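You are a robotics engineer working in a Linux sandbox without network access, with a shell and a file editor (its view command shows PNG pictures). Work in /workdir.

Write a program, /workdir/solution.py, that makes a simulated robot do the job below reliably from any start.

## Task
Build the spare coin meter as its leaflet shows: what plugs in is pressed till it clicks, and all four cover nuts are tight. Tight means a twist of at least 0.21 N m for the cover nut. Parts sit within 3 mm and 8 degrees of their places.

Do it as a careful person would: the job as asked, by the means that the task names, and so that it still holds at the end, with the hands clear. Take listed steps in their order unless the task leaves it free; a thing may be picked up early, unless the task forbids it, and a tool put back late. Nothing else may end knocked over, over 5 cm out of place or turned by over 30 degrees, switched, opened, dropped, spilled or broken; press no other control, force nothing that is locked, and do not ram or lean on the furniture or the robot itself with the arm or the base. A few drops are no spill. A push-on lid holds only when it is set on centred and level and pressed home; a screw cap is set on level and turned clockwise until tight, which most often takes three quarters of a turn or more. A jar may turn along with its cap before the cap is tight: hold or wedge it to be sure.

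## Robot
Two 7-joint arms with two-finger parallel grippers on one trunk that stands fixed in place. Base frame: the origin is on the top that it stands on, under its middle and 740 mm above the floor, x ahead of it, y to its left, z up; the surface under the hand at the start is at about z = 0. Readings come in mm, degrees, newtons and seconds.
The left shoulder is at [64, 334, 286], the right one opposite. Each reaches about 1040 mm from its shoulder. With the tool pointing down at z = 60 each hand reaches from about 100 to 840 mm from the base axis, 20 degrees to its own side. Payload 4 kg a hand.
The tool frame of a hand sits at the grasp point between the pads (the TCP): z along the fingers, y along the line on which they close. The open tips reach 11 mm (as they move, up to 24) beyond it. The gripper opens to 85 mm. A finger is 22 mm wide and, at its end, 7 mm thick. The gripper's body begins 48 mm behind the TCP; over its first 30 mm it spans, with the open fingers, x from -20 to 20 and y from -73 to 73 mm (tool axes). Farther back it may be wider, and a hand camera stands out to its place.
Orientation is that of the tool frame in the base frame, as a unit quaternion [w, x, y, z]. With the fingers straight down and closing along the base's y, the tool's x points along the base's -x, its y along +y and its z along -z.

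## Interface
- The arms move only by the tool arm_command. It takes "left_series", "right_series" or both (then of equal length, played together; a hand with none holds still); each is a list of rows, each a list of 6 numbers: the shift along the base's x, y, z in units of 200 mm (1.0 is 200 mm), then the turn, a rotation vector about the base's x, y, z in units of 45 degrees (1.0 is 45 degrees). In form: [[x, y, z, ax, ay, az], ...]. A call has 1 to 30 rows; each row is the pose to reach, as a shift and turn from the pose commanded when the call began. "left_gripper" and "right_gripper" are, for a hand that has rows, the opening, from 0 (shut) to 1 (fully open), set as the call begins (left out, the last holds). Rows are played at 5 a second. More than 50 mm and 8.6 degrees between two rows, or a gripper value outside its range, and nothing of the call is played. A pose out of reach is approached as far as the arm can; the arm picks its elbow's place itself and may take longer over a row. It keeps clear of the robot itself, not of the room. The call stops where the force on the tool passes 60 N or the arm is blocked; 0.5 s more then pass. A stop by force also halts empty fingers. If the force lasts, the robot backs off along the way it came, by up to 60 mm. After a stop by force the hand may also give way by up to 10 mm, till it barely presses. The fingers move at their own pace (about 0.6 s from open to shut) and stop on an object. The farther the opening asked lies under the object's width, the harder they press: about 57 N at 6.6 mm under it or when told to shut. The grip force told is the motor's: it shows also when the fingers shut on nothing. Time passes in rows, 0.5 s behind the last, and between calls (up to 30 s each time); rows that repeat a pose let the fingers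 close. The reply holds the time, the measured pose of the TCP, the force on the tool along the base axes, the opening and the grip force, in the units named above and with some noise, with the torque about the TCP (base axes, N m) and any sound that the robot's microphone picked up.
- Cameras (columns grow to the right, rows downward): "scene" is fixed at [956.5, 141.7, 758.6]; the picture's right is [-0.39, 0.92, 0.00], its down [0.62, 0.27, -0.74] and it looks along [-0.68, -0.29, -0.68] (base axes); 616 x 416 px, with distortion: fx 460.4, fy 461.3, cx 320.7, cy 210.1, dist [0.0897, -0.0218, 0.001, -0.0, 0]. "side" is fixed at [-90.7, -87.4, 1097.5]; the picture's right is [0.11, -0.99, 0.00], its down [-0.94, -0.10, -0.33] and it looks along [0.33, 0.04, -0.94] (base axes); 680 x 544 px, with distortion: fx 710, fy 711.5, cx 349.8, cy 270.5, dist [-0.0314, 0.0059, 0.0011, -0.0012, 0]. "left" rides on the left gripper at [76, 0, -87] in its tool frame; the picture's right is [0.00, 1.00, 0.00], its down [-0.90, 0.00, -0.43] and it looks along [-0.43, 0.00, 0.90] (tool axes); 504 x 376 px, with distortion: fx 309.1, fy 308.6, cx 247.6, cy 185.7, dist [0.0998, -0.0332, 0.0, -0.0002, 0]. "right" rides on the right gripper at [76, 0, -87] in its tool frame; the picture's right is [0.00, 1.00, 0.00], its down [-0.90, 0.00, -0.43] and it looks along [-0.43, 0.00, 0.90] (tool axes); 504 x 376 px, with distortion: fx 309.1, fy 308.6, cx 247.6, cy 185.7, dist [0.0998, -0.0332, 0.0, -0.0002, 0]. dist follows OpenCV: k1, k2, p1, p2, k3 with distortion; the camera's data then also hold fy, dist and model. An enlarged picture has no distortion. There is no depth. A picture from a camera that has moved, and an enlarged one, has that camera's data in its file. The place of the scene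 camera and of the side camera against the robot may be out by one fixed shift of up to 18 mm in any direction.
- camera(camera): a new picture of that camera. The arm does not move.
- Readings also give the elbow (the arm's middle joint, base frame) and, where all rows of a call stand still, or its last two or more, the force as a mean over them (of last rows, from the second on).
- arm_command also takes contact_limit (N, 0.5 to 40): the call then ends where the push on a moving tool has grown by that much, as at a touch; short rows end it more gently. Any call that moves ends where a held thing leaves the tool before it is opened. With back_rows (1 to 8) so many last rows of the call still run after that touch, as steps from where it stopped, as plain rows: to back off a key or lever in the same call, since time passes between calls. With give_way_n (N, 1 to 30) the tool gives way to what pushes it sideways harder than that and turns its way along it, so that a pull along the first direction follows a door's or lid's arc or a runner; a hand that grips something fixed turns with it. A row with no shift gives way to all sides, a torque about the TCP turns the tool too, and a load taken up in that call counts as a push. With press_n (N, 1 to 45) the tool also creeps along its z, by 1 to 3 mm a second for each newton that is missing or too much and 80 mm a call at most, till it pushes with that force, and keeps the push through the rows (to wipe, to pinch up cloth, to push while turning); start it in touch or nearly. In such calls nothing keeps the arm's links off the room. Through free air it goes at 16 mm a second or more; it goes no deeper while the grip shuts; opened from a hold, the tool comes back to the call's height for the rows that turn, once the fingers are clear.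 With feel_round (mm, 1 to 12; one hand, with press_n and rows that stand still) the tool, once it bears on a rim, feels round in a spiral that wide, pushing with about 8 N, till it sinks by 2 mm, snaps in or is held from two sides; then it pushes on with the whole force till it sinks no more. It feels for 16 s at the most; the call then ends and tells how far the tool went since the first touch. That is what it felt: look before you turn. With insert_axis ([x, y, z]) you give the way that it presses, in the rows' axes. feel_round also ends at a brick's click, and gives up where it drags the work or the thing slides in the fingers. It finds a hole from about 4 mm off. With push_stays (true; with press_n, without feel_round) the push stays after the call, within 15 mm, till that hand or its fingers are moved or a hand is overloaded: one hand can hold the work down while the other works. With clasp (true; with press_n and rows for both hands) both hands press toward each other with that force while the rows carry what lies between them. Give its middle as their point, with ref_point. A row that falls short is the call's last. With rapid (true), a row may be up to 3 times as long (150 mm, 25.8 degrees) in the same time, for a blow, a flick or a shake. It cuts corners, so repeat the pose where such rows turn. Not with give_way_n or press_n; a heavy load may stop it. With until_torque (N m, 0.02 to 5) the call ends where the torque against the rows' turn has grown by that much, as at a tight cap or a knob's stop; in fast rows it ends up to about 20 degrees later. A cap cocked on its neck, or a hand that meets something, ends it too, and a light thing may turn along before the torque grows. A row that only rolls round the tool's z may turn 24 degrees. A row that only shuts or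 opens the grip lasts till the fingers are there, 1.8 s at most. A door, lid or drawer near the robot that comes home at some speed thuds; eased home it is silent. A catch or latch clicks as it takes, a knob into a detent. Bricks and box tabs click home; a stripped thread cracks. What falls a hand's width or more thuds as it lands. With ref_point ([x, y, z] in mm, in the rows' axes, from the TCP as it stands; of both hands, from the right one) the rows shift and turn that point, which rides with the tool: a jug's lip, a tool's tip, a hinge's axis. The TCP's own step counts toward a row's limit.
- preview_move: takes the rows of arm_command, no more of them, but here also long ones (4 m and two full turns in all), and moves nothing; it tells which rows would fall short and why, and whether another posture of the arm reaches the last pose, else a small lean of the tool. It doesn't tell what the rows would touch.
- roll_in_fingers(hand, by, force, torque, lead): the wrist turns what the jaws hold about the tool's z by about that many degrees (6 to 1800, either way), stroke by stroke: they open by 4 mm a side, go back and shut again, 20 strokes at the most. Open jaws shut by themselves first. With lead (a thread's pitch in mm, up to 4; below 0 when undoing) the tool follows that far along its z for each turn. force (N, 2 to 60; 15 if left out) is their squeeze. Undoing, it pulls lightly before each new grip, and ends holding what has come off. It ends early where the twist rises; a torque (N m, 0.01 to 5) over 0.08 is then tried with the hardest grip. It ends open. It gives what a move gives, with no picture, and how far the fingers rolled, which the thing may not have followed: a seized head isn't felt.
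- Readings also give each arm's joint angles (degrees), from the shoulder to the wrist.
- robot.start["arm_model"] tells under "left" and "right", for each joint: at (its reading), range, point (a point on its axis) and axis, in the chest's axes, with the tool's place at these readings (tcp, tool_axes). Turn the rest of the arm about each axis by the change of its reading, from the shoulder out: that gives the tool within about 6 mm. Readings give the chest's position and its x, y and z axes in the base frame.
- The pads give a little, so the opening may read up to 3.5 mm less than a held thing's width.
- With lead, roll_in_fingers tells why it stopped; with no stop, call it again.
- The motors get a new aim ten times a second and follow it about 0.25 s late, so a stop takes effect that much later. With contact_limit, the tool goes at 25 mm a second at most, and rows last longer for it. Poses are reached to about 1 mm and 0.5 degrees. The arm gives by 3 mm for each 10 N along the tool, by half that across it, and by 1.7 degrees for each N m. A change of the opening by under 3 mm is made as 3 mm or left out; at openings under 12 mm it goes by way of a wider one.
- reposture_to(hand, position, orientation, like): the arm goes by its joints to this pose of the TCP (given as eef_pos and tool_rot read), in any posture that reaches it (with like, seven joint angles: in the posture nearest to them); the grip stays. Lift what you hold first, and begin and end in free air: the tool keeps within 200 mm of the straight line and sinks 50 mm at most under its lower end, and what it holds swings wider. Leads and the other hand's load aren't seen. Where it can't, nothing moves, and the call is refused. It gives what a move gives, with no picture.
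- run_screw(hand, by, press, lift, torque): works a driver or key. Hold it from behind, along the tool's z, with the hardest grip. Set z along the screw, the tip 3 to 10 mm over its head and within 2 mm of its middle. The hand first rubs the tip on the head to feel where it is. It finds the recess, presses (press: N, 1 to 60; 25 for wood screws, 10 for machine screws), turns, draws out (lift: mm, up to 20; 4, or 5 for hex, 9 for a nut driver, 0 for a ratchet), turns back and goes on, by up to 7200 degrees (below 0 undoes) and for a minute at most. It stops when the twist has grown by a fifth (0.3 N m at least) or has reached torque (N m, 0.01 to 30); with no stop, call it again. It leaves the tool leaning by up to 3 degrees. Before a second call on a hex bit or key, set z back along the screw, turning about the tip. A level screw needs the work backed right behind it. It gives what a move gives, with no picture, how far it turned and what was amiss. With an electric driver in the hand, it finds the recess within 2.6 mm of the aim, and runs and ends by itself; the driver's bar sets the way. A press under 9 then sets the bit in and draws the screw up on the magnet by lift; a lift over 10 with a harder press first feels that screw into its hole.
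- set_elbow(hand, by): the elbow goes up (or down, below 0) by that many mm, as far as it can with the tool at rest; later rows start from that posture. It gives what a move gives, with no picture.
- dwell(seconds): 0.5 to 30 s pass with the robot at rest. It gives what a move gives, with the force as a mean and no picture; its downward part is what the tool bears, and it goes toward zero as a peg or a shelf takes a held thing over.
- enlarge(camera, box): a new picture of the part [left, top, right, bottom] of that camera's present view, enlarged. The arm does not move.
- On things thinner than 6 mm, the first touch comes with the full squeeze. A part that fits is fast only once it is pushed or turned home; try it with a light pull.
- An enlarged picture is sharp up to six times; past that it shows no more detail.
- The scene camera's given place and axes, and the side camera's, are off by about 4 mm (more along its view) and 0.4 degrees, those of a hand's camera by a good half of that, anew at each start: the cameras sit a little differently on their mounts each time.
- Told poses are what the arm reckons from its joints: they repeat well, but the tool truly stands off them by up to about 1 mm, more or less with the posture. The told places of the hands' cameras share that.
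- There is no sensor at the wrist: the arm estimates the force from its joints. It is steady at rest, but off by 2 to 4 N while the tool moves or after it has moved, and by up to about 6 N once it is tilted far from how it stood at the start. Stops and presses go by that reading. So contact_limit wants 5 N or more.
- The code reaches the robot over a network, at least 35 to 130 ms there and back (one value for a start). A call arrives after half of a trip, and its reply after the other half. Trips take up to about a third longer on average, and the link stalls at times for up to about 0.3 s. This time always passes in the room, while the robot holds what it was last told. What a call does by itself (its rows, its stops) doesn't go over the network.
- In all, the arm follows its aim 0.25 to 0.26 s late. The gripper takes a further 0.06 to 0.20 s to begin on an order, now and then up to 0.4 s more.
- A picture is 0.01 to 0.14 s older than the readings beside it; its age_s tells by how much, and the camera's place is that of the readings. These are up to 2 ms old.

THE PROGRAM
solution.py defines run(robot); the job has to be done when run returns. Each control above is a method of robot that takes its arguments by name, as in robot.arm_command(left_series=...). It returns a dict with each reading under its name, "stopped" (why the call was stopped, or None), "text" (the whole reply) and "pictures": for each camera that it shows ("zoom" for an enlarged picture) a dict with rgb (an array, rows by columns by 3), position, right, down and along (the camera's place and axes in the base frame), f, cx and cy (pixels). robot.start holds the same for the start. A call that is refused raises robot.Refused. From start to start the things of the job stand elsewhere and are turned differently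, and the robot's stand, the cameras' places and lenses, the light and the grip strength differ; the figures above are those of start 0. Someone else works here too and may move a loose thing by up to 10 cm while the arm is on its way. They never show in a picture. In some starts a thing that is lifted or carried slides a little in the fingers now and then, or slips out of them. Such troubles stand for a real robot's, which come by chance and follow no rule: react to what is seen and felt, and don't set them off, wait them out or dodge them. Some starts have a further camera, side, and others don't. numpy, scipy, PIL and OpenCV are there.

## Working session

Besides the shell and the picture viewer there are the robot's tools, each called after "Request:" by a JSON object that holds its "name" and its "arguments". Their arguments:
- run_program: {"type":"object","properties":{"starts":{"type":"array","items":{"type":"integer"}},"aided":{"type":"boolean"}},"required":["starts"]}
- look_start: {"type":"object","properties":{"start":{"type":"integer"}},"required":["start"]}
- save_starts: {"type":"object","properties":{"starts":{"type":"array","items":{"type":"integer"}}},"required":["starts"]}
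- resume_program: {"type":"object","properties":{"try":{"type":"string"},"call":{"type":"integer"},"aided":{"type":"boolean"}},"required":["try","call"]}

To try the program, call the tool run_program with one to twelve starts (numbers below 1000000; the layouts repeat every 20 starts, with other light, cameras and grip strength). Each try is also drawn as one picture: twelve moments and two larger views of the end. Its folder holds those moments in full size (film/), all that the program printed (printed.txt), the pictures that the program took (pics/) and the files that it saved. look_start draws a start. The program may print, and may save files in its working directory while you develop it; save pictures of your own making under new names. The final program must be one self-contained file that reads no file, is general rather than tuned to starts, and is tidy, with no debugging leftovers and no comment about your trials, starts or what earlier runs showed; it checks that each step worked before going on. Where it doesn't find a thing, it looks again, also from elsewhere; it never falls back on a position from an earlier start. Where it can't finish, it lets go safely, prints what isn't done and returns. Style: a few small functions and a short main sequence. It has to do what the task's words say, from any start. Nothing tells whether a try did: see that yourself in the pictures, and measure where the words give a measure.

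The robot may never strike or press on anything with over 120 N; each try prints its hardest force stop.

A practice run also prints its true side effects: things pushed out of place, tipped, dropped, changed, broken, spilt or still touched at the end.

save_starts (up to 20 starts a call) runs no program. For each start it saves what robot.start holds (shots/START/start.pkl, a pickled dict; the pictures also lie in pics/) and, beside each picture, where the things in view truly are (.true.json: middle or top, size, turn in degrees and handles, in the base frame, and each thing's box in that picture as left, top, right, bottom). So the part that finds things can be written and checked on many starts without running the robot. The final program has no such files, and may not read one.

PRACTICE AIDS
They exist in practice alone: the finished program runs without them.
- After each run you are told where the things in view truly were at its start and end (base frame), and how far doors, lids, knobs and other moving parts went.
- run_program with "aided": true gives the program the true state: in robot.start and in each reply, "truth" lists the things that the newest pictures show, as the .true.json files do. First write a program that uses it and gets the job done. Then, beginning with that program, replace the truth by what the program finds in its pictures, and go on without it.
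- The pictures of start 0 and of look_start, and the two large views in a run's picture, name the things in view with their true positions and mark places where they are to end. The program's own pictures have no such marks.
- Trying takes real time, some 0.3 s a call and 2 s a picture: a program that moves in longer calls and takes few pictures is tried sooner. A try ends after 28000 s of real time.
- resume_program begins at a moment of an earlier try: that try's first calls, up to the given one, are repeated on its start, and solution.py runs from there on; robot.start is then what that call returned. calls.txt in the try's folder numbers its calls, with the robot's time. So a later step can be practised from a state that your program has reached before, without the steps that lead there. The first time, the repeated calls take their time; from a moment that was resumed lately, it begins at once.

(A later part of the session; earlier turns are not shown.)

```bash
cd /workdir && cat src/40*.py
```

```text
# ---------------------------------------------------------------- seeing

class View:
    """An undistorted picture, its camera's pose, and what of the hand stands in front of it."""

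    def __init__(self, picture, pose, blind=Shape(), tool=None):
        self.pose, self.blind, self.tool = pose, blind, tool
        self.f, self.centre = picture["f"], np.array([picture["cx"], picture["cy"]])
        self.rgb = picture["rgb"]
        self.size = np.array(self.rgb.shape[1::-1])

    def from_tool(self):
        """The same view, in the frame of the tool that took it."""
        view = copy.copy(self)
        view.pose, view.blind = inverse(self.tool) @ self.pose, self.blind.moved(inverse(self.tool))
        return view

    def slopes(self):
        fine, broad = (cv2.GaussianBlur(self.rgb.astype(np.float32), (0, 0), blur) for blur in (0.9, 5))
        return [cv2.Sobel(fine, -1, *order, scale=1 / 8) / (broad + 25) for order in ((1, 0), (0, 1))]

    @property
    def eye(self):
        return self.pose[:3, 3]

    def project(self, points):
        """Pixels of the points, and the pixels per mm there."""
        p = (points - self.eye) @ self.pose[:3, :3]
        scale = self.f / np.maximum(p[..., 2], 1)
        return p[..., :2] * scale[..., None] + self.centre, scale

    def sees(self, points, others):
        pixels = self.project(points)[0]
        seen = ((pixels > 3) & (pixels < self.size - 4)).all(1)
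        if seen.any():
            seen[seen] = ~(self.blind + others).hides(points[seen], self.eye)
        return seen

    def uncovered(self, shape):
        """The mask of the pixels that neither the hand nor this shape takes up."""
        mask = np.ones(self.size[::-1], np.uint8)
        for corners in self.project((self.blind + shape).corners())[0]:
            cv2.fillConvexPoly(mask, cv2.convexHull(np.rint(corners).astype(np.int32)), 0)
        return cv2.erode(mask, disc(3))

    def match(self, points, tangents, reach):
        """For each point of an edge: the picture's edge nearby, as a direction, a distance along it and a weight."""
        pixels, scale = self.project(points)
        along = unit(self.project(points + tangents)[0] - pixels)
        across = along[:, ::-1] * (1, -1)
        span = int(reach * scale.mean() + 2.5)
        steps = np.arange(-span, span + 1)
        grid = (pixels[:, None] + steps[:, None] * across[:, None]).astype(np.float32)
        gx, gy = (cv2.remap(g, grid, None, cv2.INTER_LINEAR) for g in self.slopes)
        crossing, running = (np.linalg.norm(gx * d[:, :1, None] + gy * d[:, 1:, None], axis=2) for d in (across, along))
        before, here, after = crossing[:, :-2], crossing[:, 1:-1], crossing[:, 2:]
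        strength = np.maximum(here - 2.5 * running[:, 1:-1], 0) * (here >= before) * (here > after)
        offset = (steps[1:-1] + 0.5 * (after - before) / np.maximum(2 * here - before - after, 1e-6) * (strength > 0))
        offset = offset / scale[:, None]
        weight = strength ** 2 / (strength ** 2 + 0.015 ** 2)
        best = np.argmax(weight * strength ** 0.15 * np.exp(-2 * (offset / (reach + 1 / scale.mean())) ** 2), 1)
        rows = np.arange(len(points))
        direction = unit(np.cross(tangents, points - self.eye))
        direction *= np.sign(((direction @ self.pose[:3, :2]) * across).sum(1, keepdims=True))
        return direction, offset[rows, best], weight[rows, best]

    def ways(self, points, tangents):
        """Which of 12 directions the edges take in the picture."""
        return np.rint(heading(self.project(points + tangents)[0] - self.project(points)[0]) / 15).astype(int) % 12

    def edge_maps(self, pixel):
        """How clearly an edge runs through each place, for 12 directions, in pixels of the given size."""
        gx, gy = self.slopes
        xx, xy, yy = ((a * b).sum(2) for a, b in ((gx, gx), (gx, gy), (gy, gy)))
        maps = []
        for a in np.radians(np.arange(12) * 15):
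            running = xx * np.cos(a) ** 2 + xy * np.sin(2 * a) + yy * np.sin(a) ** 2
            strength = np.maximum(np.sqrt(np.abs(xx + yy - running)) - 2.5 * np.sqrt(np.abs(running)), 0)
            clear = cv2.blur((strength ** 2 / (strength ** 2 + 0.015 ** 2)).astype(np.float32), (2, 2))
            clear = cv2.GaussianBlur(cv2.dilate(clear, disc(pixel / 2)), (0, 0), 0.3 * pixel)
            maps.append(cv2.resize(clear, None, fx=1 / pixel, fy=1 / pixel, interpolation=cv2.INTER_AREA))
        return np.array(maps)


PLAN = np.stack(np.meshgrid(np.arange(-90, 690, 1.5), np.arange(690, -600, -1.5), [0]), -1)[:, :, 0]


def from_above(views, z, covering=ROBOT, ground=None):
    """One view from straight above, put together as if everything lay at the height z (over the ground), and where it shows anything."""
    points = PLAN + Z * (z + ground.under(PLAN)[..., None] if ground else z)
    layers = []
    for view in views:
        pixels = view.project(points)[0].astype(np.float32)
        shown = cv2.remap(view.uncovered(covering), pixels, None, cv2.INTER_NEAREST) > 0
        if ground:
            rays = view.eye - points[shown]
            shown[shown] = np.all([ground.gaps(points[shown] + rays * rise / rays[:, 2:]) > 0 for rise in (8, 16, 26, 38)], 0)
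        layers.append(np.where(shown[..., None], cv2.remap(view.rgb, pixels, None, cv2.INTER_LINEAR), np.int16(999)))
    layers = np.sort(layers, 0)
    count = (layers[..., :1] < 999).sum(0, keepdims=True)
    median = sum(np.take_along_axis(layers, k, 0)[0] for k in (np.maximum(count - 1, 0) // 2, count // 2)) / 2
    picture = dict(rgb=np.minimum(median, 255).astype(np.uint8), f=1e7 / 1.5, cx=0, cy=0)
    return View(picture, shift(*PLAN[0, 0] + 1e7 * Z) @ turn(X, 180)), count[0, ..., 0] > 0


def visible_edges(shape, T, view, others):
    """The shape cut down to the edges that this view can show."""
    placed = shape.moved(T)
    points, tangents, keep = placed.outline(view.eye)
    keep[keep] = view.sees(points, placed + others) & (angle(tangents, points - view.eye) % 165 > 15)
    return Shape(edges=shape.edges[keep], kinds=shape.kinds[keep])


def edge_equations(edges, T, view, reach):
    """Weighted equations for the small move of the shape (turn about its origin, shift) that the view asks for."""
    points, tangents, _ = edges.moved(T).outline(view.eye)
    if len(points) == 0:
        return np.zeros((0, 6)), np.zeros(0), np.zeros(0)
    direction, offset, weight = view.match(points, tangents, reach)
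    tolerance = max(0.4 * reach, 0.8 / view.project(T[:3, 3])[1])
    weight = weight / (1 + (offset / tolerance) ** 4)
    return np.hstack([np.cross(points - T[:3, 3], direction) * np.pi / 180, direction]), offset, weight


def nudge(T, step):
    return at(turn(step[:3]) @ T, T[:3, 3] + step[3:])


Fit = collections.namedtuple("Fit", "pose share count")


def fit(shape, T, views, others, reaches, stiffness=(0,) * 6):
    """Moves the shape onto the edges in the views. Gives its pose, the share of its edges found, and their number."""
    moved, stiffness = np.zeros(6), np.diag(stiffness)
    for reach in reaches:
        seen = [visible_edges(shape, T, view, others) for view in views]
        for _ in range(3):
            J, offset, weight = map(np.concatenate, zip(*(edge_equations(e, T, v, reach) for e, v in zip(seen, views))))
            step = np.linalg.solve((J.T * weight) @ J + stiffness + 0.2 * np.eye(6), J.T @ (weight * offset) - stiffness @ moved)
            T, moved = nudge(T, step), moved + step
    return Fit(T, weight.sum() / (len(weight) + 10), len(weight))


def lattice(span, cell):
    return np.stack(np.meshgrid(*(np.arange(-(s // cell), s // cell + 1) * cell for s in span)), -1).reshape(-1, 3)


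def capture(shape, T, views, others, span, cell):
    """Shifts the shape, within the span, to where most of its edges lie on edges of the views."""
    moves, score = lattice(span, cell), 0
    for view in views:
        points, tangents, _ = visible_edges(shape, T, view, others).moved(T).outline(view.eye)
        if len(points):
            every, pixel = 1 + len(points) // 300, cell * view.project(points)[1].mean()
            maps = view.edge_maps(pixel)
            u, v = np.clip((view.project(points[::every] + moves[:, None])[0] + 0.5) / pixel, 0, np.array(maps.shape[:0:-1]) - 1).astype(int).T
            score = score + every * maps[view.ways(points, tangents)[::every, None], v, u].sum(0)
    return shift(*moves[np.argmax(score - 1e-3 * np.linalg.norm(moves, axis=1))]) @ T


def sphere(count):
    """Directions spread evenly over a sphere."""
    z = 1 - (2 * np.arange(count) + 1) / count
    a = np.arange(count) * np.pi * (3 - 5 ** 0.5)
    return np.stack([np.sqrt(1 - z * z) * np.cos(a), np.sqrt(1 - z * z) * np.sin(a), z], 1)


SIGHTS = np.vstack([Z, sphere(250)])


@functools.cache
def aspect(shape, sight):
    """Some points and tangents of the edges that show from far off in one of the SIGHTS."""
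    eye = shape.middle + 2000 * SIGHTS[sight]
    points, tangents, _ = shape.outline(eye)
    shown = ~shape.hides(points, eye) & (angle(tangents, SIGHTS[sight]) % 165 > 15)
    every = 1 + len(shape.edges) // 400
    return points[shown][::every], tangents[shown][::every]


def search(shape, turns, foot, span, views, cell, count):
    """The likeliest poses of the shape with one of these orientations, standing within the span of that place."""
    moves, tables, middle = lattice(span, cell), [], foot + shape.middle[2] * Z
    for view in views:
        centre, scale = view.project(middle)
        lookup = np.rint((view.project(middle + moves)[0] - centre) / (scale * cell)).astype(int)
        u, v = np.abs(lookup).max(0)
        maps = np.pad(100 * view.edge_maps(scale * cell) - 45, ((0, 0), (v, v), (u, u))).astype(np.int16)
        windows = np.lib.stride_tricks.sliding_window_view(maps, (2 * v + 1, 2 * u + 1), (1, 2))
        tables.append((view, scale * cell, windows, (lookup + (u, v)) @ (1, 2 * u + 1)))
    found = []
    for R in turns:
        T, score = shape.standing(R, foot), 0
        for view, pixel, windows, lookup in tables:
            points, tangents = aspect(shape, np.argmax(SIGHTS @ ((view.eye - middle) @ R[:3, :3])))
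            points, tangents = carry(T, points), carry(R, tangents)
            u, v = np.clip((view.project(points)[0] + 0.5) / pixel, 0, np.array(windows.shape[2:0:-1]) - 1).astype(int).T
            score = score + windows[view.ways(points, tangents), v, u].sum(0, dtype=np.int16).ravel()[lookup].astype(int)
        found.append((score.max(), shift(*moves[score.argmax()]) @ T))
    best = []
    for _, T in sorted(found, key=lambda pair: -pair[0]):
        if all(distance > 6 or degrees > 25 for distance, degrees in (mismatch(T, other) for other in best)):
            best.append(T)
        if len(best) == count:
            break
    return best


@functools.cache
def tumbles(kind):
    """The orientations in which a small part may lie, bar those that look the same."""
    if kind in ROUND:
        ups = [(Z, 1, 1), (-Z, 1, 1), *((turn(Y, tilt)[:3, 2], 360, 12) for tilt in range(15, 180, 15))]
    else:
        ups = [(Z, 180, 4), (-Z, 180, 4), (X, 360, 6), (Y, 360, 6), *((up, 360, 12) for up in sphere(110) if up[0] > 0)]
    return [turn(Z, yaw) @ swing(up + 1e-6, Z) for up, whole, step in ups for yaw in range(0, whole, step)]


def merit(found):
    """How well a fit is borne out; a part seldom lies upside down."""
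    return (found.share - 0.3 - 0.06 * (found.pose[2, 2] < -0.5)) * found.count


def refine(shape, T, views, others):
    return fit(shape, capture(shape, T, views, others, (4, 4, 4), 1), views, others, (2, 1.2, 0.8))


def locate(kind, foot, views, others):
    """The best fit of a small part that lies somehow near this place."""
    shape = SHAPES[kind]
    starts, best, body = search(shape, tumbles(kind), foot, (22, 22, 8), views, 2, 6), Fit(np.eye(4), 0, 1e6), shift(*HOLDS[kind][0])
    while True:
        found = max((refine(shape, T, views, others) for T in starts), key=merit)
        if merit(found) < merit(best) + 5:
            return best
        best, starts = found, [found.pose @ body @ turn(X, a) @ inverse(body) for a in (0, 90, 180, 270)]


def best_views(views, shape, T, count):
    points = carry(T, shape.edges[::10, 0])
    return sorted(views, key=lambda view: angle(view.eye - T[:3, 3], Z) / 300 - view.sees(points, Shape()).mean())[:count]


def blur(picture, mm):
    return cv2.GaussianBlur(picture.astype(np.float32), (0, 0), mm / 1.5)


def clues(rgb, shown, ground):
    """For a view from above: the kinds of small parts that look alike, how large they show, and where something looks like them."""
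    logs = np.log(rgb + np.float32(10))
    red, green, blue = (logs - np.median(logs[shown & (ground == 0)], 0)).transpose(2, 0, 1)
    light, redness, warmth = (red + green + blue) / 3, red - green, (red + green) / 2 - blue
    plain = (np.abs(warmth) < 0.25) & (redness > -0.25)
    flat = cv2.morphologyEx(np.where(shown, ground, 99), cv2.MORPH_GRADIENT, disc(4)) < 10
    grain = blur(np.abs(blur(light, 1) - blur(light, 3)) * flat * plain, 3)
    return [(("timer",), 8, warmth < -0.4),
            (("cap",), 8, (redness > 0.8) & (light > -0.9)),
            (("relay", "sensor", "nut"), 8, np.clip(warmth / 0.15 - 0.8, 0, 1) * (redness > -0.1) * (redness < warmth)),
            (("display",), 8, (light < -0.7) & (redness > -0.06) & (grain < 0.08)),
            (("chute", "mouthpiece"), 11, np.clip(grain / 0.07 - 0.3, 0, 1)),
            (("fuse",), 6, plain & (light > 0.35))]
```

```bash
cd /workdir && cat src/50*.py
```

```text
# ---------------------------------------------------------------- the arms

DOWN = turn(X, 180)                                              # tool pointing down, its camera on the +x side
CAMERA = shift(76, 0, -86) @ turn(Y, -25.52) @ turn(Z, 90)       # a hand camera in its tool's frame
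UPPER_ARM, FOREARM, WRIST = 421, 314, 310                        # link lengths, the last from the wrist's centre to the TCP
OPEN = 85
FINGER_STRIPS = wire((0, 44.35, -24.9), (0, 44.35, 9.2), (0, 49.5, 9.2), (0, 49.5, -24.9), (0, 44.35, -24.9), step=1).moved(shift(11))


def tip_depth(width):
    """How far the finger tips reach beyond the TCP."""
    return np.sqrt(57.15 ** 2 - (width / 2 - 4.9) ** 2) - 32.3


@functools.cache
def fingers(width):
    tip = tip_depth(width)
    return union(block(22, 7, tip - 37.5, tip, y=side * (width / 2 + 3.5), step=50)
                 + block(15, 7, tip - 45, tip - 6.5, y=side * (width / 2 + 10.5), step=50) for side in (-1, 1))


@functools.cache
def palm(width):
    tip = tip_depth(width)
    knuckles = [block(32, 35, tip - 56, tip - 42, y=side * (width / 2 + 17.5)) + block(39, 50, tip - 72, tip - 56, y=side * (0.3 * width + 27))
                for side in (-1, 1)]
    return solid([*knuckles, block(26, 40, -123, -83, x=-42), block(40, 0.3 * width + 128, -100, tip - 72), rod(80, -160, -98), rod(94, -WRIST, -160)])


@functools.cache
def finger_skin(width):
    return fingers(width).skin(5, faces=2)


@functools.cache
def palm_skin(width):
    points = (palm(width) + block(38, 26, -26, 1).moved(CAMERA) + block(36, 16, -128, -105, x=55)).skin(15)
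    return points[(points[:, 2] > -130) | (np.arange(len(points)) % 5 == 0)]


def rows_to(start, poses):
    """The rows of arm_command that lead through these poses."""
    rows, last = [], np.zeros(3)
    for T in poses:
        v = rotation_vector(T @ inverse(start))
        last = min((v + k * 360 * unit(v) for k in (-1, 0, 1)), key=lambda w: length(w - last))
        rows.append([*((T[:3, 3] - start[:3, 3]) / 200).tolist(), *(last / 45).tolist()])
    return rows


def straight(A, B, step=45.0):
    """Poses along the straight way from A to B."""
    distance, degrees = mismatch(A, B)
    count = int(max(distance / step, degrees / 8)) + 1
    v = rotation_vector(B @ inverse(A))
    return [at(turn(v, k / count) @ A, A[:3, 3] + (B[:3, 3] - A[:3, 3]) * k / count) for k in range(1, count + 1)]


class Arm:
    def __init__(self, robot, name, room):
        self.robot, self.name, self.room, self.reply = robot, name, room, robot.start
        self.side = 1 if name == "left" else -1
        self.shoulder = np.array([60.0, 330 * self.side, 286])
        self.lens = robot.start["pictures"][name]
        self.mount, self.offsets = np.eye(4), []        # how the camera truly sits, and how its told places differ from the tool's
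        self.held = self.grip = None                    # the thing in the fingers, and the tool's pose in its frame
        self.out_of_reach, self.heard = [], ""

    def read(self, key):
        return self.reply[f"{self.name}_{key}"]

    @property
    def tool(self):
        T = shift(*self.read("eef_pos"))
        T[:3, :3] = Rotation.from_quat(np.roll(self.read("tool_rot"), -1)).as_matrix()
        return T

    def wrist(self, T):
        return T[..., :3, 3] - WRIST * T[..., :3, 2] - self.shoulder

    def bends(self, T):
        """For tool poses, with the elbow straight up: the forearm's direction, and the wrist's bend and two rolls."""
        wrist, ahead = self.wrist(T), T[..., :3, 2]
        across, stretch = unit(np.cross(Z, wrist)), length(wrist)[..., None]
        cosine = np.clip((stretch ** 2 + FOREARM ** 2 - UPPER_ARM ** 2) / (2 * FOREARM * stretch), -1, 1)
        forearm = unit(wrist) * cosine + np.cross(across, unit(wrist)) * np.sqrt(1 - cosine ** 2)
        hinge = unit(np.cross(forearm, ahead))
        return forearm, angle(forearm, ahead), angle_about(forearm, across, hinge), angle_about(ahead, -hinge, T[..., :3, 1])

    def strain(self, T):
        """How hard it is for the arm to take these tool poses: about 0 to 5, infinite where it cannot."""
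        wrist = self.wrist(T)
        forearm, bend, first_roll, last_roll = self.bends(T)
        stretch, radius, bearing, twist = length(wrist), length(wrist[..., :2]), heading(wrist) * self.side, wrap(first_roll + last_roll)
        outward = unit(wrist[..., :2])
        nearest = np.clip(outward @ -self.shoulder[:2], 0, np.maximum(radius, length((wrist - FOREARM * forearm)[..., :2])))
        to_trunk = length(self.shoulder[:2] + nearest[..., None] * outward)
        spare = np.array([(stretch - 255) / 40, (722 - stretch) / 40, (radius - 150) / 60, (168 - np.abs(bearing)) / 60, (110 - bend) / 15,
                          (165 - np.abs(twist)) / 50, (to_trunk - 100) / 60])
        strain = (np.clip(1 - spare, 0, 1) ** 2).sum(0) * 2 + (twist / 150) ** 2 + (bearing < -100) + (stretch / 700) ** 2
        strain += np.abs(twist - wrap(2 * first_roll) / 2) > 150
        for failed in self.out_of_reach:
            strain += 10 * (length(wrist - self.wrist(failed)) < 70) * (angle(T[..., :3, 0], failed[:3, 0]) < 40)
        return np.where(spare.min(0) > 0, strain, np.inf)

    def posture(self, T, wound):
        """A tool pose as the wrist's bearing and radius, the TCP's height, two leans, and the twist that is nearest to wound."""
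        wrist = self.wrist(T)
        local = turn(Z, -heading(wrist)) @ T
        lean = swing(-Z, local[:3, 2])
        twist = heading((inverse(lean @ DOWN) @ local)[:3, 0])
        return np.array([heading(wrist), length(wrist[:2]), T[2, 3], *rotation_vector(lean)[:2], wound + wrap(twist - wound)])

    def pose(self, bearing, radius, height, lean_x=0, lean_y=0, twist=0):
        T = turn(Z, bearing) @ turn([lean_x, lean_y, 0]) @ DOWN @ turn(Z, twist)
        x, y, _ = self.shoulder + radius * turn(Z, bearing)[:3, 0] + WRIST * T[:3, 2]
        return shift(x, y, height) @ T

    def swing_to(self, T):
        """Poses that swing the arm round its shoulder to T: tucked in past the trunk, and never through the wrist's end stop."""
        joints = self.read("joint angles")
        stops = [self.posture(self.tool, (joints[4] + joints[6]) * self.side), self.posture(T, wrap(sum(self.bends(T)[2:])))]
        if (stops[0][0] * self.side < -100) != (stops[1][0] * self.side < -100):
            stops[1:1] = [np.array([stop[0], 200, 330, 0, 0, stop[5]]) for stop in stops]
        poses = [self.tool]
        for a, b in zip(stops, stops[1:]):
            rough = [self.pose(*posture) for posture in np.linspace(a, b, 9)]
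            steps = np.max(list(map(mismatch, rough, rough[1:])), 0) / (43, 7.6)
            poses += [self.pose(*posture) for posture in np.linspace(a, b, int(8 * steps.max()) + 2)[1:]]
        return poses

    def way_to(self, T):
        """Poses that lead up and well over everything, to T or to a place right above it."""
        load = [carry(inverse(self.grip), self.held.shape.skin(12))] if self.held else []
        body = np.vstack([finger_skin(40), palm_skin(OPEN), *load])
        way = self.swing_to(T)
        lifts = maximum_filter1d([max(0, 15 - self.room.gap(carry(P, body))) for P in way], 3)
        way = [self.tool, *(shift(z=lift) @ P for lift, P in zip(lifts, way))]
        return [P for A, B in zip(way, way[1:]) if max(mismatch(A, B)) > 0.1 for P in straight(A, B)] + way[-1:]

    def can_follow(self, poses):
        rows = rows_to(self.tool, poses[::-1 - len(poses) // 30][::-1])
        return "fall short" not in self.robot.preview_move(**{f"{self.name}_series": rows})["text"]

    def take(self, reply):
        """Notes the readings and the sounds of a reply."""
        self.reply = reply
        self.heard += "".join(line for line in reply["text"].splitlines() if line.startswith("heard"))
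        if self.held and ("left the tool" in str(reply["stopped"]) or self.read("width") < 2):
            part, self.held = self.held, None
            raise Lost(f"the {part.kind} slipped out of the fingers")

    def play(self, poses, width=None, **options):
        """Moves through the poses. Gives the reason if the move was stopped."""
        if width is not None:
            options[f"{self.name}_gripper"] = float(min(width, OPEN)) / OPEN
        for first in range(0, len(poses), 30):
            self.take(self.robot.arm_command(**{f"{self.name}_series": rows_to(self.tool, poses[first:first + 30])}, **options))
            if self.reply["stopped"]:
                return self.reply["stopped"]

    def move(self, poses, width=None, **options):
        """A move that has to run to its end."""
        stopped = self.play(poses, width, **options)
        if stopped:
            raise Trouble(stopped)

    def glide(self, *poses):
        """A slow move from pose to pose. At a touch it goes back to where it began."""
        start = self.tool
        if self.play([P for A, B in zip((start, *poses), poses) for P in straight(A, B, 5)], contact_limit=15):
            self.play(straight(self.tool, start, 10))
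            raise Trouble(f"the {self.name} hand met something")

    def settle(self, T, tries=4):
        for _ in range(tries):
            self.move(straight(self.tool, T))
            distance, degrees = mismatch(self.tool, T)
            if distance < 0.4 and degrees < 0.2:
                break

    def rise(self, height):
        self.move(straight(self.tool, shift(z=height) @ self.tool, 18))

    def press(self, force, rows=12, feel=0):
        """Pushes straight down with that force, and gives way to the sides or feels round for a hole."""
        self.play([self.tool] * rows, press_n=force, insert_axis=[0, 0, -1], **(dict(feel_round=feel) if feel else dict(give_way_n=3)))

    def ease(self):
        """Takes most of the push off."""
        if self.read("contact_force")[2] > 11:
            self.press(5, 5)

    def let_go(self, opening):
        """Opens the fingers and draws them back."""
        if self.held:
            self.held.pose, self.held = self.tool @ inverse(self.grip), None
        self.play([self.tool] * 3, opening)
        self.play(straight(self.tool, self.tool @ shift(z=-40), 8))

    def unwind(self):
        """Rises and brings the arm back into its plain posture."""
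        self.play(straight(self.tool, shift(z=max(0, 380 - self.tool[2, 3])) @ self.tool))
        bearing = np.clip(heading(self.wrist(self.tool)), -60, 60)
        T = self.pose(bearing, 330, 380)
        self.take(self.robot.reposture_to(hand=self.name, position=T[:3, 3].tolist(), like=[-self.side * bearing, 20, 0, 80, 0, 80, 0],
                                          orientation=np.roll(Rotation.from_matrix(T[:3, :3]).as_quat(), 1).tolist()))

    def travel(self, T, width=None, onward=()):
        """Goes to T over everything else, and slowly down to it, if the poses onward from there are in reach too."""
        way = self.way_to(T)
        if not self.can_follow([*way, T, *onward]):
            self.unwind()
            way = self.way_to(T)
            if not self.can_follow([*way, T, *onward]):
                self.out_of_reach += [T, *onward]
                raise OutOfReach(f"the {self.name} arm cannot get there")
        self.move(way, width)
        if way[-1][2, 3] > T[2, 3] + 1:
            self.glide(T)
        self.settle(T, 1)

    def park(self):
        T = self.pose(65 * self.side, 300, 340)
        if mismatch(self.tool, T)[0] > 20:
            self.travel(T)

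    def viewpoint(self, target, bearing, slant, distance, twist, leeway):
        """The most upright tool pose that has the camera there, seen from the target, and the target in its picture."""
        sight = -(turn(Z, bearing) @ turn(Y, slant))[:3, 2]
        camera = turn(Z, heading(target - self.shoulder) + twist) @ DOWN @ CAMERA
        seen = sight @ camera[:3, :3]
        seen = np.append(np.clip(seen[:2] / seen[2], (-leeway, -0.7 * leeway), (leeway, -0.05)), 1)
        return at(swing(camera[:3, :3] @ seen, sight) @ camera, target - distance * sight) @ inverse(CAMERA)

    def viewpoints(self, target, size, others, start):
        """Up to three easy tool poses that show so many mm round the target from well apart."""
        distance = 190 + 0.45 * size
        choices = np.array(list(itertools.product(range(start, start + 360, 30), (18, 30, 42), (0, 50), (-80, 0, 80))))
        poses = np.array([self.viewpoint(target, bearing, slant, distance + farther, twist, 0.6 - size / 2 / distance)
                          for bearing, slant, farther, twist in choices])
        eyes = (poses @ CAMERA)[:, :3, 3]
        patch = target + lattice((10, 10, 0), 10) + 5 * Z
        cost = self.strain(poses) + angle(poses[:, :3, 2], -Z) / 30 + np.abs(choices[:, 1] - 30) / 20 + choices[:, 2] / 50
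        for k in np.flatnonzero(cost < np.inf):
            free = self.room.gap(carry(poses[k], np.vstack([finger_skin(OPEN), palm_skin(OPEN)]))) > 10
            cost[k] += 5 * others.hides(patch, eyes[k]).mean() if free else np.inf
        last = self.tool
        for _ in range(3):
            k = np.argmin(cost + angle(poses[:, :3, 0], last[:3, 0]) / 150)
            if cost[k] < np.inf:
                last = poses[k]
                apart = angle(eyes - target, eyes[k] - target)
                cost += np.where(apart < 12, np.inf, np.maximum(45 - apart, 0) / 6)
                yield last

    def picture(self, target=None, size=None):
        """A view from where the hand is: all of it, or enlarged to show so many mm round the target."""
        full = np.array(self.lens["rgb"].shape[1::-1])
        low, high = full * 0, full
        if target is not None:
            p = carry(inverse(self.tool @ CAMERA @ self.mount), target)
            bend = 1 + self.lens["dist"][0] * (p[:2] @ p[:2]) / p[2] ** 2
            half = np.clip(size / 2 * self.lens["f"] / p[2] / full[1], 1 / 12, 1 / 2) * full
            middle = np.clip(p[:2] / p[2] * self.lens["f"] * bend + (self.lens["cx"], self.lens["cy"]), half, full - half)
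            low, high = middle - half, middle + half
        picture = self.robot.enlarge(camera=self.name, box=[round(v) for v in (*low, *high)])["pictures"]["zoom"]
        told = np.vstack([np.transpose([picture[key] for key in ("right", "down", "along", "position")]), (0, 0, 0, 1)]) @ inverse(CAMERA)
        self.offsets.append((self.tool - told)[:3, 3])
        tool, width = shift(*np.median(self.offsets, 0)) @ told, round(self.read("width"))
        return View(picture, tool @ CAMERA @ self.mount, (fingers(width) + palm(width)).moved(tool), tool)

    def calibrate(self):
        """Finds how the camera sits on its mount, from where it sees the open fingers."""
        views = []
        for bearing in (5, 25, 45, 65):
            self.travel(self.pose(bearing * self.side, 300, 340), OPEN)
            views += [self.picture(carry(self.tool, np.array([0, y, -5])), 55).from_tool() for y in (-46, 46)]
            for view in views:
                view.blind = Shape()
            T = capture(FINGER_STRIPS, np.eye(4), views, Shape(), (9, 7, 11), 0.6)
            found = fit(FINGER_STRIPS, T, views, Shape(), (0.8, 0.5, 0.3), (1e6, 1e6, 1e6, 0, 0, 0))
            if found.share > 0.7:
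                break
        self.mount = inverse(found.pose @ CAMERA) @ CAMERA
```

```bash
cd /workdir && cat src/60*.py src/70*.py
```

```text
# ---------------------------------------------------------------- what is where

LEVEL = (1e5, 1e5, 0, 0, 0, 300)                # the stiffness of a fit for what stands flat on the table
BENCH = {"left mat": (0, 260), "right mat": (0, -270), "leaflet": (168, 0)}                  # roughly, against each other
LARGE = {"case": (0, 49), "cover": (21, 3), "board": (17, 5), "token box": (9, 40)}          # usual height of the foot, and of the face over it
SWEEP = ((65, 250, -3), (25, 280, 3), (5, 420, 22), (-25, 430, 22), (-50, 400, 15), (-35, 250, -3), (-85, 250, -3))
CEILING = 75                                    # nothing of the meter stands higher


class Thing:
    def __init__(self, kind, pose, seen_by=None):
        self.kind, self.shape, self.pose, self.seen_by = kind, SHAPES[kind], pose, seen_by

    @property
    def body(self):
        return self.shape.moved(self.pose)

    @property
    def middle(self):
        return carry(self.pose, self.shape.middle)


class World:
    def __init__(self, robot):
        self.arms = [Arm(robot, name, Relief(Shape(), 0, 265)) for name in ("right", "left")]
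        self.meter, self.bench, self.loose = Thing("case", np.eye(4)), [], []
        self.steps, self.known = list(STEPS), False
        self.random = np.random.default_rng(0)

    def others(self, *but):
        return ROBOT + solid(thing.body for thing in (*self.bench, self.meter, *self.loose) if thing not in but)

    def missing(self):
        """The kinds of parts that are still needed and not yet found."""
        return collections.Counter(step.kind for step in self.steps) - collections.Counter(thing.kind for thing in self.loose)

    def within(self, points, ahead, aside):
        """Which points are at most so far behind the leaflet's foot and beside its middle."""
        x, y, _ = np.moveaxis(carry(inverse(self.bench[-1].pose), points), -1, 0)
        return (x < ahead) & (np.abs(y) < aside)

    def arm_near(self, point):
        return self.arms[int(point[1] > self.meter.pose[1, 3])]

    def make_way(self, arm):
        for other in self.arms:
            if other is not arm:
                other.park()

    def sweep(self, arm):
        """Views of all the table round this arm."""
        self.make_way(arm)
        if not arm.offsets:
            arm.calibrate()
        for bearing, radius, lean in SWEEP:
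            camera = shift(*arm.shoulder[:2]) @ turn(Z, bearing * arm.side) @ shift(radius, 0, 430) @ turn(Y, -lean)
            arm.travel(camera @ DOWN @ shift(-76, 0, 86), OPEN)
            yield arm.picture()

    def close_up(self, arm, target, size, others):
        self.make_way(arm)
        views = []
        for T in arm.viewpoints(target, size, others, self.random.integers(30)):
            try:
                arm.travel(T, OPEN)
                views.append(arm.picture(target, size))
            except OutOfReach:
                pass
        return views

    def find_large(self, thing, views):
        foot, face = LARGE[thing.kind]
        shape, others, found = thing.shape, self.others(thing), []
        turns = [turn(Z, yaw) for yaw in range(0, 360 if thing.kind in ONE_WAY else 180, 3)]
        for T in search(shape, turns, np.array([330, 40, foot]), (240, 500, 0), [from_above(views, foot + face)[0]], 3, 3):
            best = best_views(views, shape, T, 4)
            T = capture(shape, T, best, others, (7, 7, 7 * (foot > 0)), 1.7)
            found.append(fit(shape, T, best, others, (4, 3, 2, 1.2), np.multiply(LEVEL, foot == 0)))
        thing.pose, thing.seen_by = max(found, key=lambda f: f.share).pose, None

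    def find_bench(self, views):
        mats = union(SHAPES[kind].moved(shift(*place)) for kind, place in BENCH.items() if "mat" in kind)
        bench, = search(mats, [turn(Z, yaw) for yaw in range(-10, 11)], np.array([330, 40, 0]), (150, 250, 0), [from_above(views, 9)[0]], 4, 1)
        others = self.others()
        for kind, place in BENCH.items():
            shape, T = SHAPES[kind], bench @ shift(*place)
            best = best_views(views, shape, T, 5)
            self.bench.append(Thing(kind, fit(shape, capture(shape, T, best, others, (20, 20, 0), 2), best, others, (4, 3, 2), LEVEL).pose))
        for arm in self.arms:
            arm.room = Relief(ROBOT + self.bench[-1].body, 15, CEILING)

    def identify(self, kinds, foot):
        """Looks closely at a place, and notes the part there if it is of one of these kinds."""
        arm, others = self.arm_near(foot), self.others()
        views = self.close_up(arm, foot + 12 * Z, 100, others)
        if len(views) > 1:
            found, kind = max(((locate(kind, foot, views, others), kind) for kind in kinds), key=lambda pair: pair[0].share)
            if found.share > 0.36:
                self.loose.append(Thing(kind, found.pose, arm))

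    def find_small(self, views):
        relief = Relief(self.others(), 0)
        plan, shown = from_above(views, 10, ROBOT + self.bench[-1].body, relief)
        ground = relief.under(PLAN)
        likely = shown * self.within(PLAN, 140, 560) * (PLAN[..., 0] > -50) * np.where(cv2.dilate(ground, disc(3)) > 12, 0.35, 1)
        for kinds, size, looks in clues(plan.rgb, shown, ground):
            tried = np.zeros_like(shown)
            for _ in range(5 + sum(self.missing()[kind] for kind in kinds)):
                wanted = [kind for kind in kinds if self.missing()[kind]]
                if wanted:
                    taken = Relief(solid(thing.body for thing in self.loose if thing.kind not in LARGE), 6).under(PLAN) > 0
                    spots = looks * likely * ~taken
                    peak = np.unravel_index(np.argmax((blur(spots, size) - blur(spots, 3 * size)) * ~tried), tried.shape)
                    self.identify(wanted, PLAN[peak] + Z * max(4.5, ground[peak] - 8))
                    tried |= length(PLAN - PLAN[peak]) < 16

    def survey(self):
        """Looks over the whole table and finds everything anew."""
        views = [view for arm in self.arms for view in self.sweep(arm)]
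        self.bench, self.loose = [], []
        self.find_large(self.meter, views)
        for kind in LARGE:
            if self.missing()[kind]:
                self.loose.append(Thing(kind, np.eye(4)))
                self.find_large(self.loose[-1], views)
        self.find_bench(views)
        self.find_small(views)
        self.known = True

    def examine(self, thing, arm):
        """Measures from close by, with this arm's camera, how a thing lies."""
        others = self.others(thing)
        views = self.close_up(arm, thing.middle, max(100, thing.shape.span + 10), others)
        if len(views) < 2:
            raise OutOfReach(f"the {arm.name} arm cannot look at the {thing.kind}")
        if thing.kind in LARGE:
            found = fit(thing.shape, capture(thing.shape, thing.pose, views, others, (12, 12, 6), 1.5), views, others, (3, 2, 1.2, 0.8))
        else:
            foot = np.append(thing.middle[:2], thing.body.edges[:, 0, 2].min())
            found = max(refine(thing.shape, thing.pose, views, others), locate(thing.kind, foot, views, others), key=merit)
        if found.share < 0.35:
            raise Lost(f"the {thing.kind} is not where it was")
        thing.pose, thing.seen_by = found.pose, arm


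# ---------------------------------------------------------------- how to take hold of a part, and where to bring it

REGRIP = 6                                      # the cost of setting a part down on its way
STEEPEST = 62                                   # how far the tool may lean


@functools.cache
def grips(kind):
    """The ways to hold a part: poses of the tool in its frame, their widths, and how poor each is."""
    shape, found = SHAPES[kind], []
    for axis, pitch, twist, depth in itertools.product(HOLDS[kind][2], range(0, 360, 10), (0, 180), (6, 3, 0, -3)):
        middle, size = (shape.middle, (8, 8, 2 * shape.middle[2])) if axis == "z" else HOLDS[kind][:2]
        R = {"x": turn(Z, 90), "y": np.eye(4), "z": turn(X, 90)}[axis] @ DOWN @ turn(Y, pitch) @ turn(Z, twist)
        ahead, width = R[:3, 2], round(size["xyz".index(axis)])
        G = at(R, middle + ahead * (depth - tip_depth(width)))
        hand = carry(G, np.vstack([finger_skin(width + 4), palm_skin(width)]))
        if depth + np.abs(ahead) @ size / 2 > 6 and shape.distance(hand).min() > 1:
            found.append((G, width, (6 - depth) / 6 + 2 * (axis == "z") + width / 60))
    return tuple(map(np.array, zip(*found)))


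def alike(kind, T):
    """The poses in which a part lies just as it does at T."""
    if kind in ROUND:
        return np.array([T @ turn(Z, heading(T[2, :3]) + a) for a in range(0, 360, 15)])
    return np.array([T] if kind in ONE_WAY else [T, T @ turn(Z, 180)])


def free_spots(world, part, relief):
    """Flat places on the table with much room round them, rather near the part."""
    points = PLAN[::10, ::10].reshape(-1, 3)
    points = points[world.within(points, -40, 440) & (points[:, 0] > 100)]
    reach = part.shape.span / 2 + 2
    heights = relief.under(points[:, None] + lattice((reach, reach, 0), 4))
    room = cv2.distanceTransform(np.uint8(relief.heights < 12), cv2.DIST_L2, 5)[tuple(relief.cells(points).T[::-1])]
    worth = np.minimum(room, 100) - length(points - part.middle) / 10 - length(points - world.meter.middle) / 20
    worth[(np.ptp(heights, axis=1) > 0.5) | (heights.max(1) > 12)] = -np.inf
    for _ in range(10):
        k = worth.argmax()
        if worth[k] > -np.inf:
            yield points[k] + Z * heights[k].max()
            worth[length(points - points[k]) < 70] = -np.inf


def rests(part):
    """The orientations in which a part can be set down."""
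    found = [np.eye(4)]
    if part.pose[2, 2] < 0.8 and part.kind not in LARGE:
        found += [turn(X, 90)] + [turn(Y, -90)] * (part.kind in ("timer", "relay")) + [turn(X, 180)] * int(part.pose[2, 2] < -0.8)
    return [turn(Z, yaw) @ R for R in found for yaw in range(0, 360, 30)]


class Plan:
    """The cheapest way for a part to its seat: directly, or by way of the table, where it is taken anew."""

    def __init__(self, world, part, step):
        others = world.others(part)
        self.arms, self.reliefs = world.arms, {margin: Relief(others, margin) for margin in (1, 2, 7)}
        self.seats = shift(*step.seat) @ alike(part.kind, np.eye(4))
        spots = free_spots(world, part, self.reliefs[2])
        self.places = np.array([part.pose, *(part.shape.standing(R, spot) for spot in spots for R in rests(part))])
        choices, widths, poor = grips(part.kind)
        onward = direct = self.costs(world.meter.pose @ self.seats, choices, widths, 8, True)[0].min(1)
        staged = self.costs(self.places, choices, widths, STEEPEST)[0]
        for _ in range(3):
            self.values = REGRIP + (staged + onward[:, None] + poor).min((0, 2))
            self.values[0] += 100
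            onward = np.minimum(direct, (staged + self.values[:, None]).min(1))
        poses = alike(part.kind, part.pose)
        cost, openings = self.costs(poses, choices, widths, STEEPEST)
        cost += onward[:, None] + poor + np.array([arm is not part.seen_by for arm in self.arms])[:, None, None]
        a, p, g = np.unravel_index(cost.argmin(), cost.shape)
        self.cost, self.arm, self.pose, self.grip = cost[a, p, g], self.arms[a], poses[p], choices[g]
        self.width, self.opening = widths[g], openings[p, g]

    def leeway(self, tools, width, tight):
        """For tool poses, how much wider the fingers have room to open: up to 24 mm, and 0 where the hand does not fit."""
        near, gap = (self.reliefs[1], -1) if tight else (self.reliefs[2], 0.5)
        checks = [(near, finger_skin(width), gap, 0), (self.reliefs[7], palm_skin(width + 12), gap + 3, int(tight)),
                  (near, finger_skin(width + 3) - 25 * Z, gap, 3 * tight), *((near, finger_skin(width + e), gap, e) for e in (6, 12, 18, 24))]
        found = np.zeros(len(tools))
        for free in np.array_split(np.arange(len(tools)), 1 + len(tools) // 2000):
            for relief, skin, least, leeway in checks:
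                free = free[relief.gap(skin @ tools[free, :3, :3].transpose(0, 2, 1) + tools[free, None, :3, 3]) > least]
                found[free] = leeway
        return found

    def costs(self, poses, choices, widths, steepest, tight=False):
        """For each arm, pose of the part and grip, the cost of holding it so; and how far to open the fingers there."""
        cost, openings = np.full((2, len(poses), len(choices)), np.inf), np.zeros((len(poses), len(choices)))
        leans = angle(poses[:, None, 2, :3], -choices[:, :3, 2])
        for width in set(widths):
            p, g = np.nonzero((leans < steepest) & (widths == width))
            tools = poses[p] @ choices[g]
            leeway = self.leeway(tools, width, tight)
            ease = np.where(leeway > 0, 24 / (leeway + 1) + (leans[p, g] / 45) ** 2 + 4 * np.abs(tools[:, 2, 1]), np.inf)
            cost[:, p, g] = [ease + arm.strain(tools) for arm in self.arms]
            openings[p, g] = width + np.maximum(3 + leeway / 2, 4)
        return cost, openings

    def best(self, poses, values, steepest):
        """The best of these poses for the part as it is held now: its cost, its number, and how far to open the fingers there."""
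        cost, openings = self.costs(poses, self.arm.grip[None], np.array([self.width]), steepest, True)
        cost = cost[self.arms.index(self.arm), :, 0] + values
        return cost.min(), cost.argmin(), openings[cost.argmin(), 0]
```

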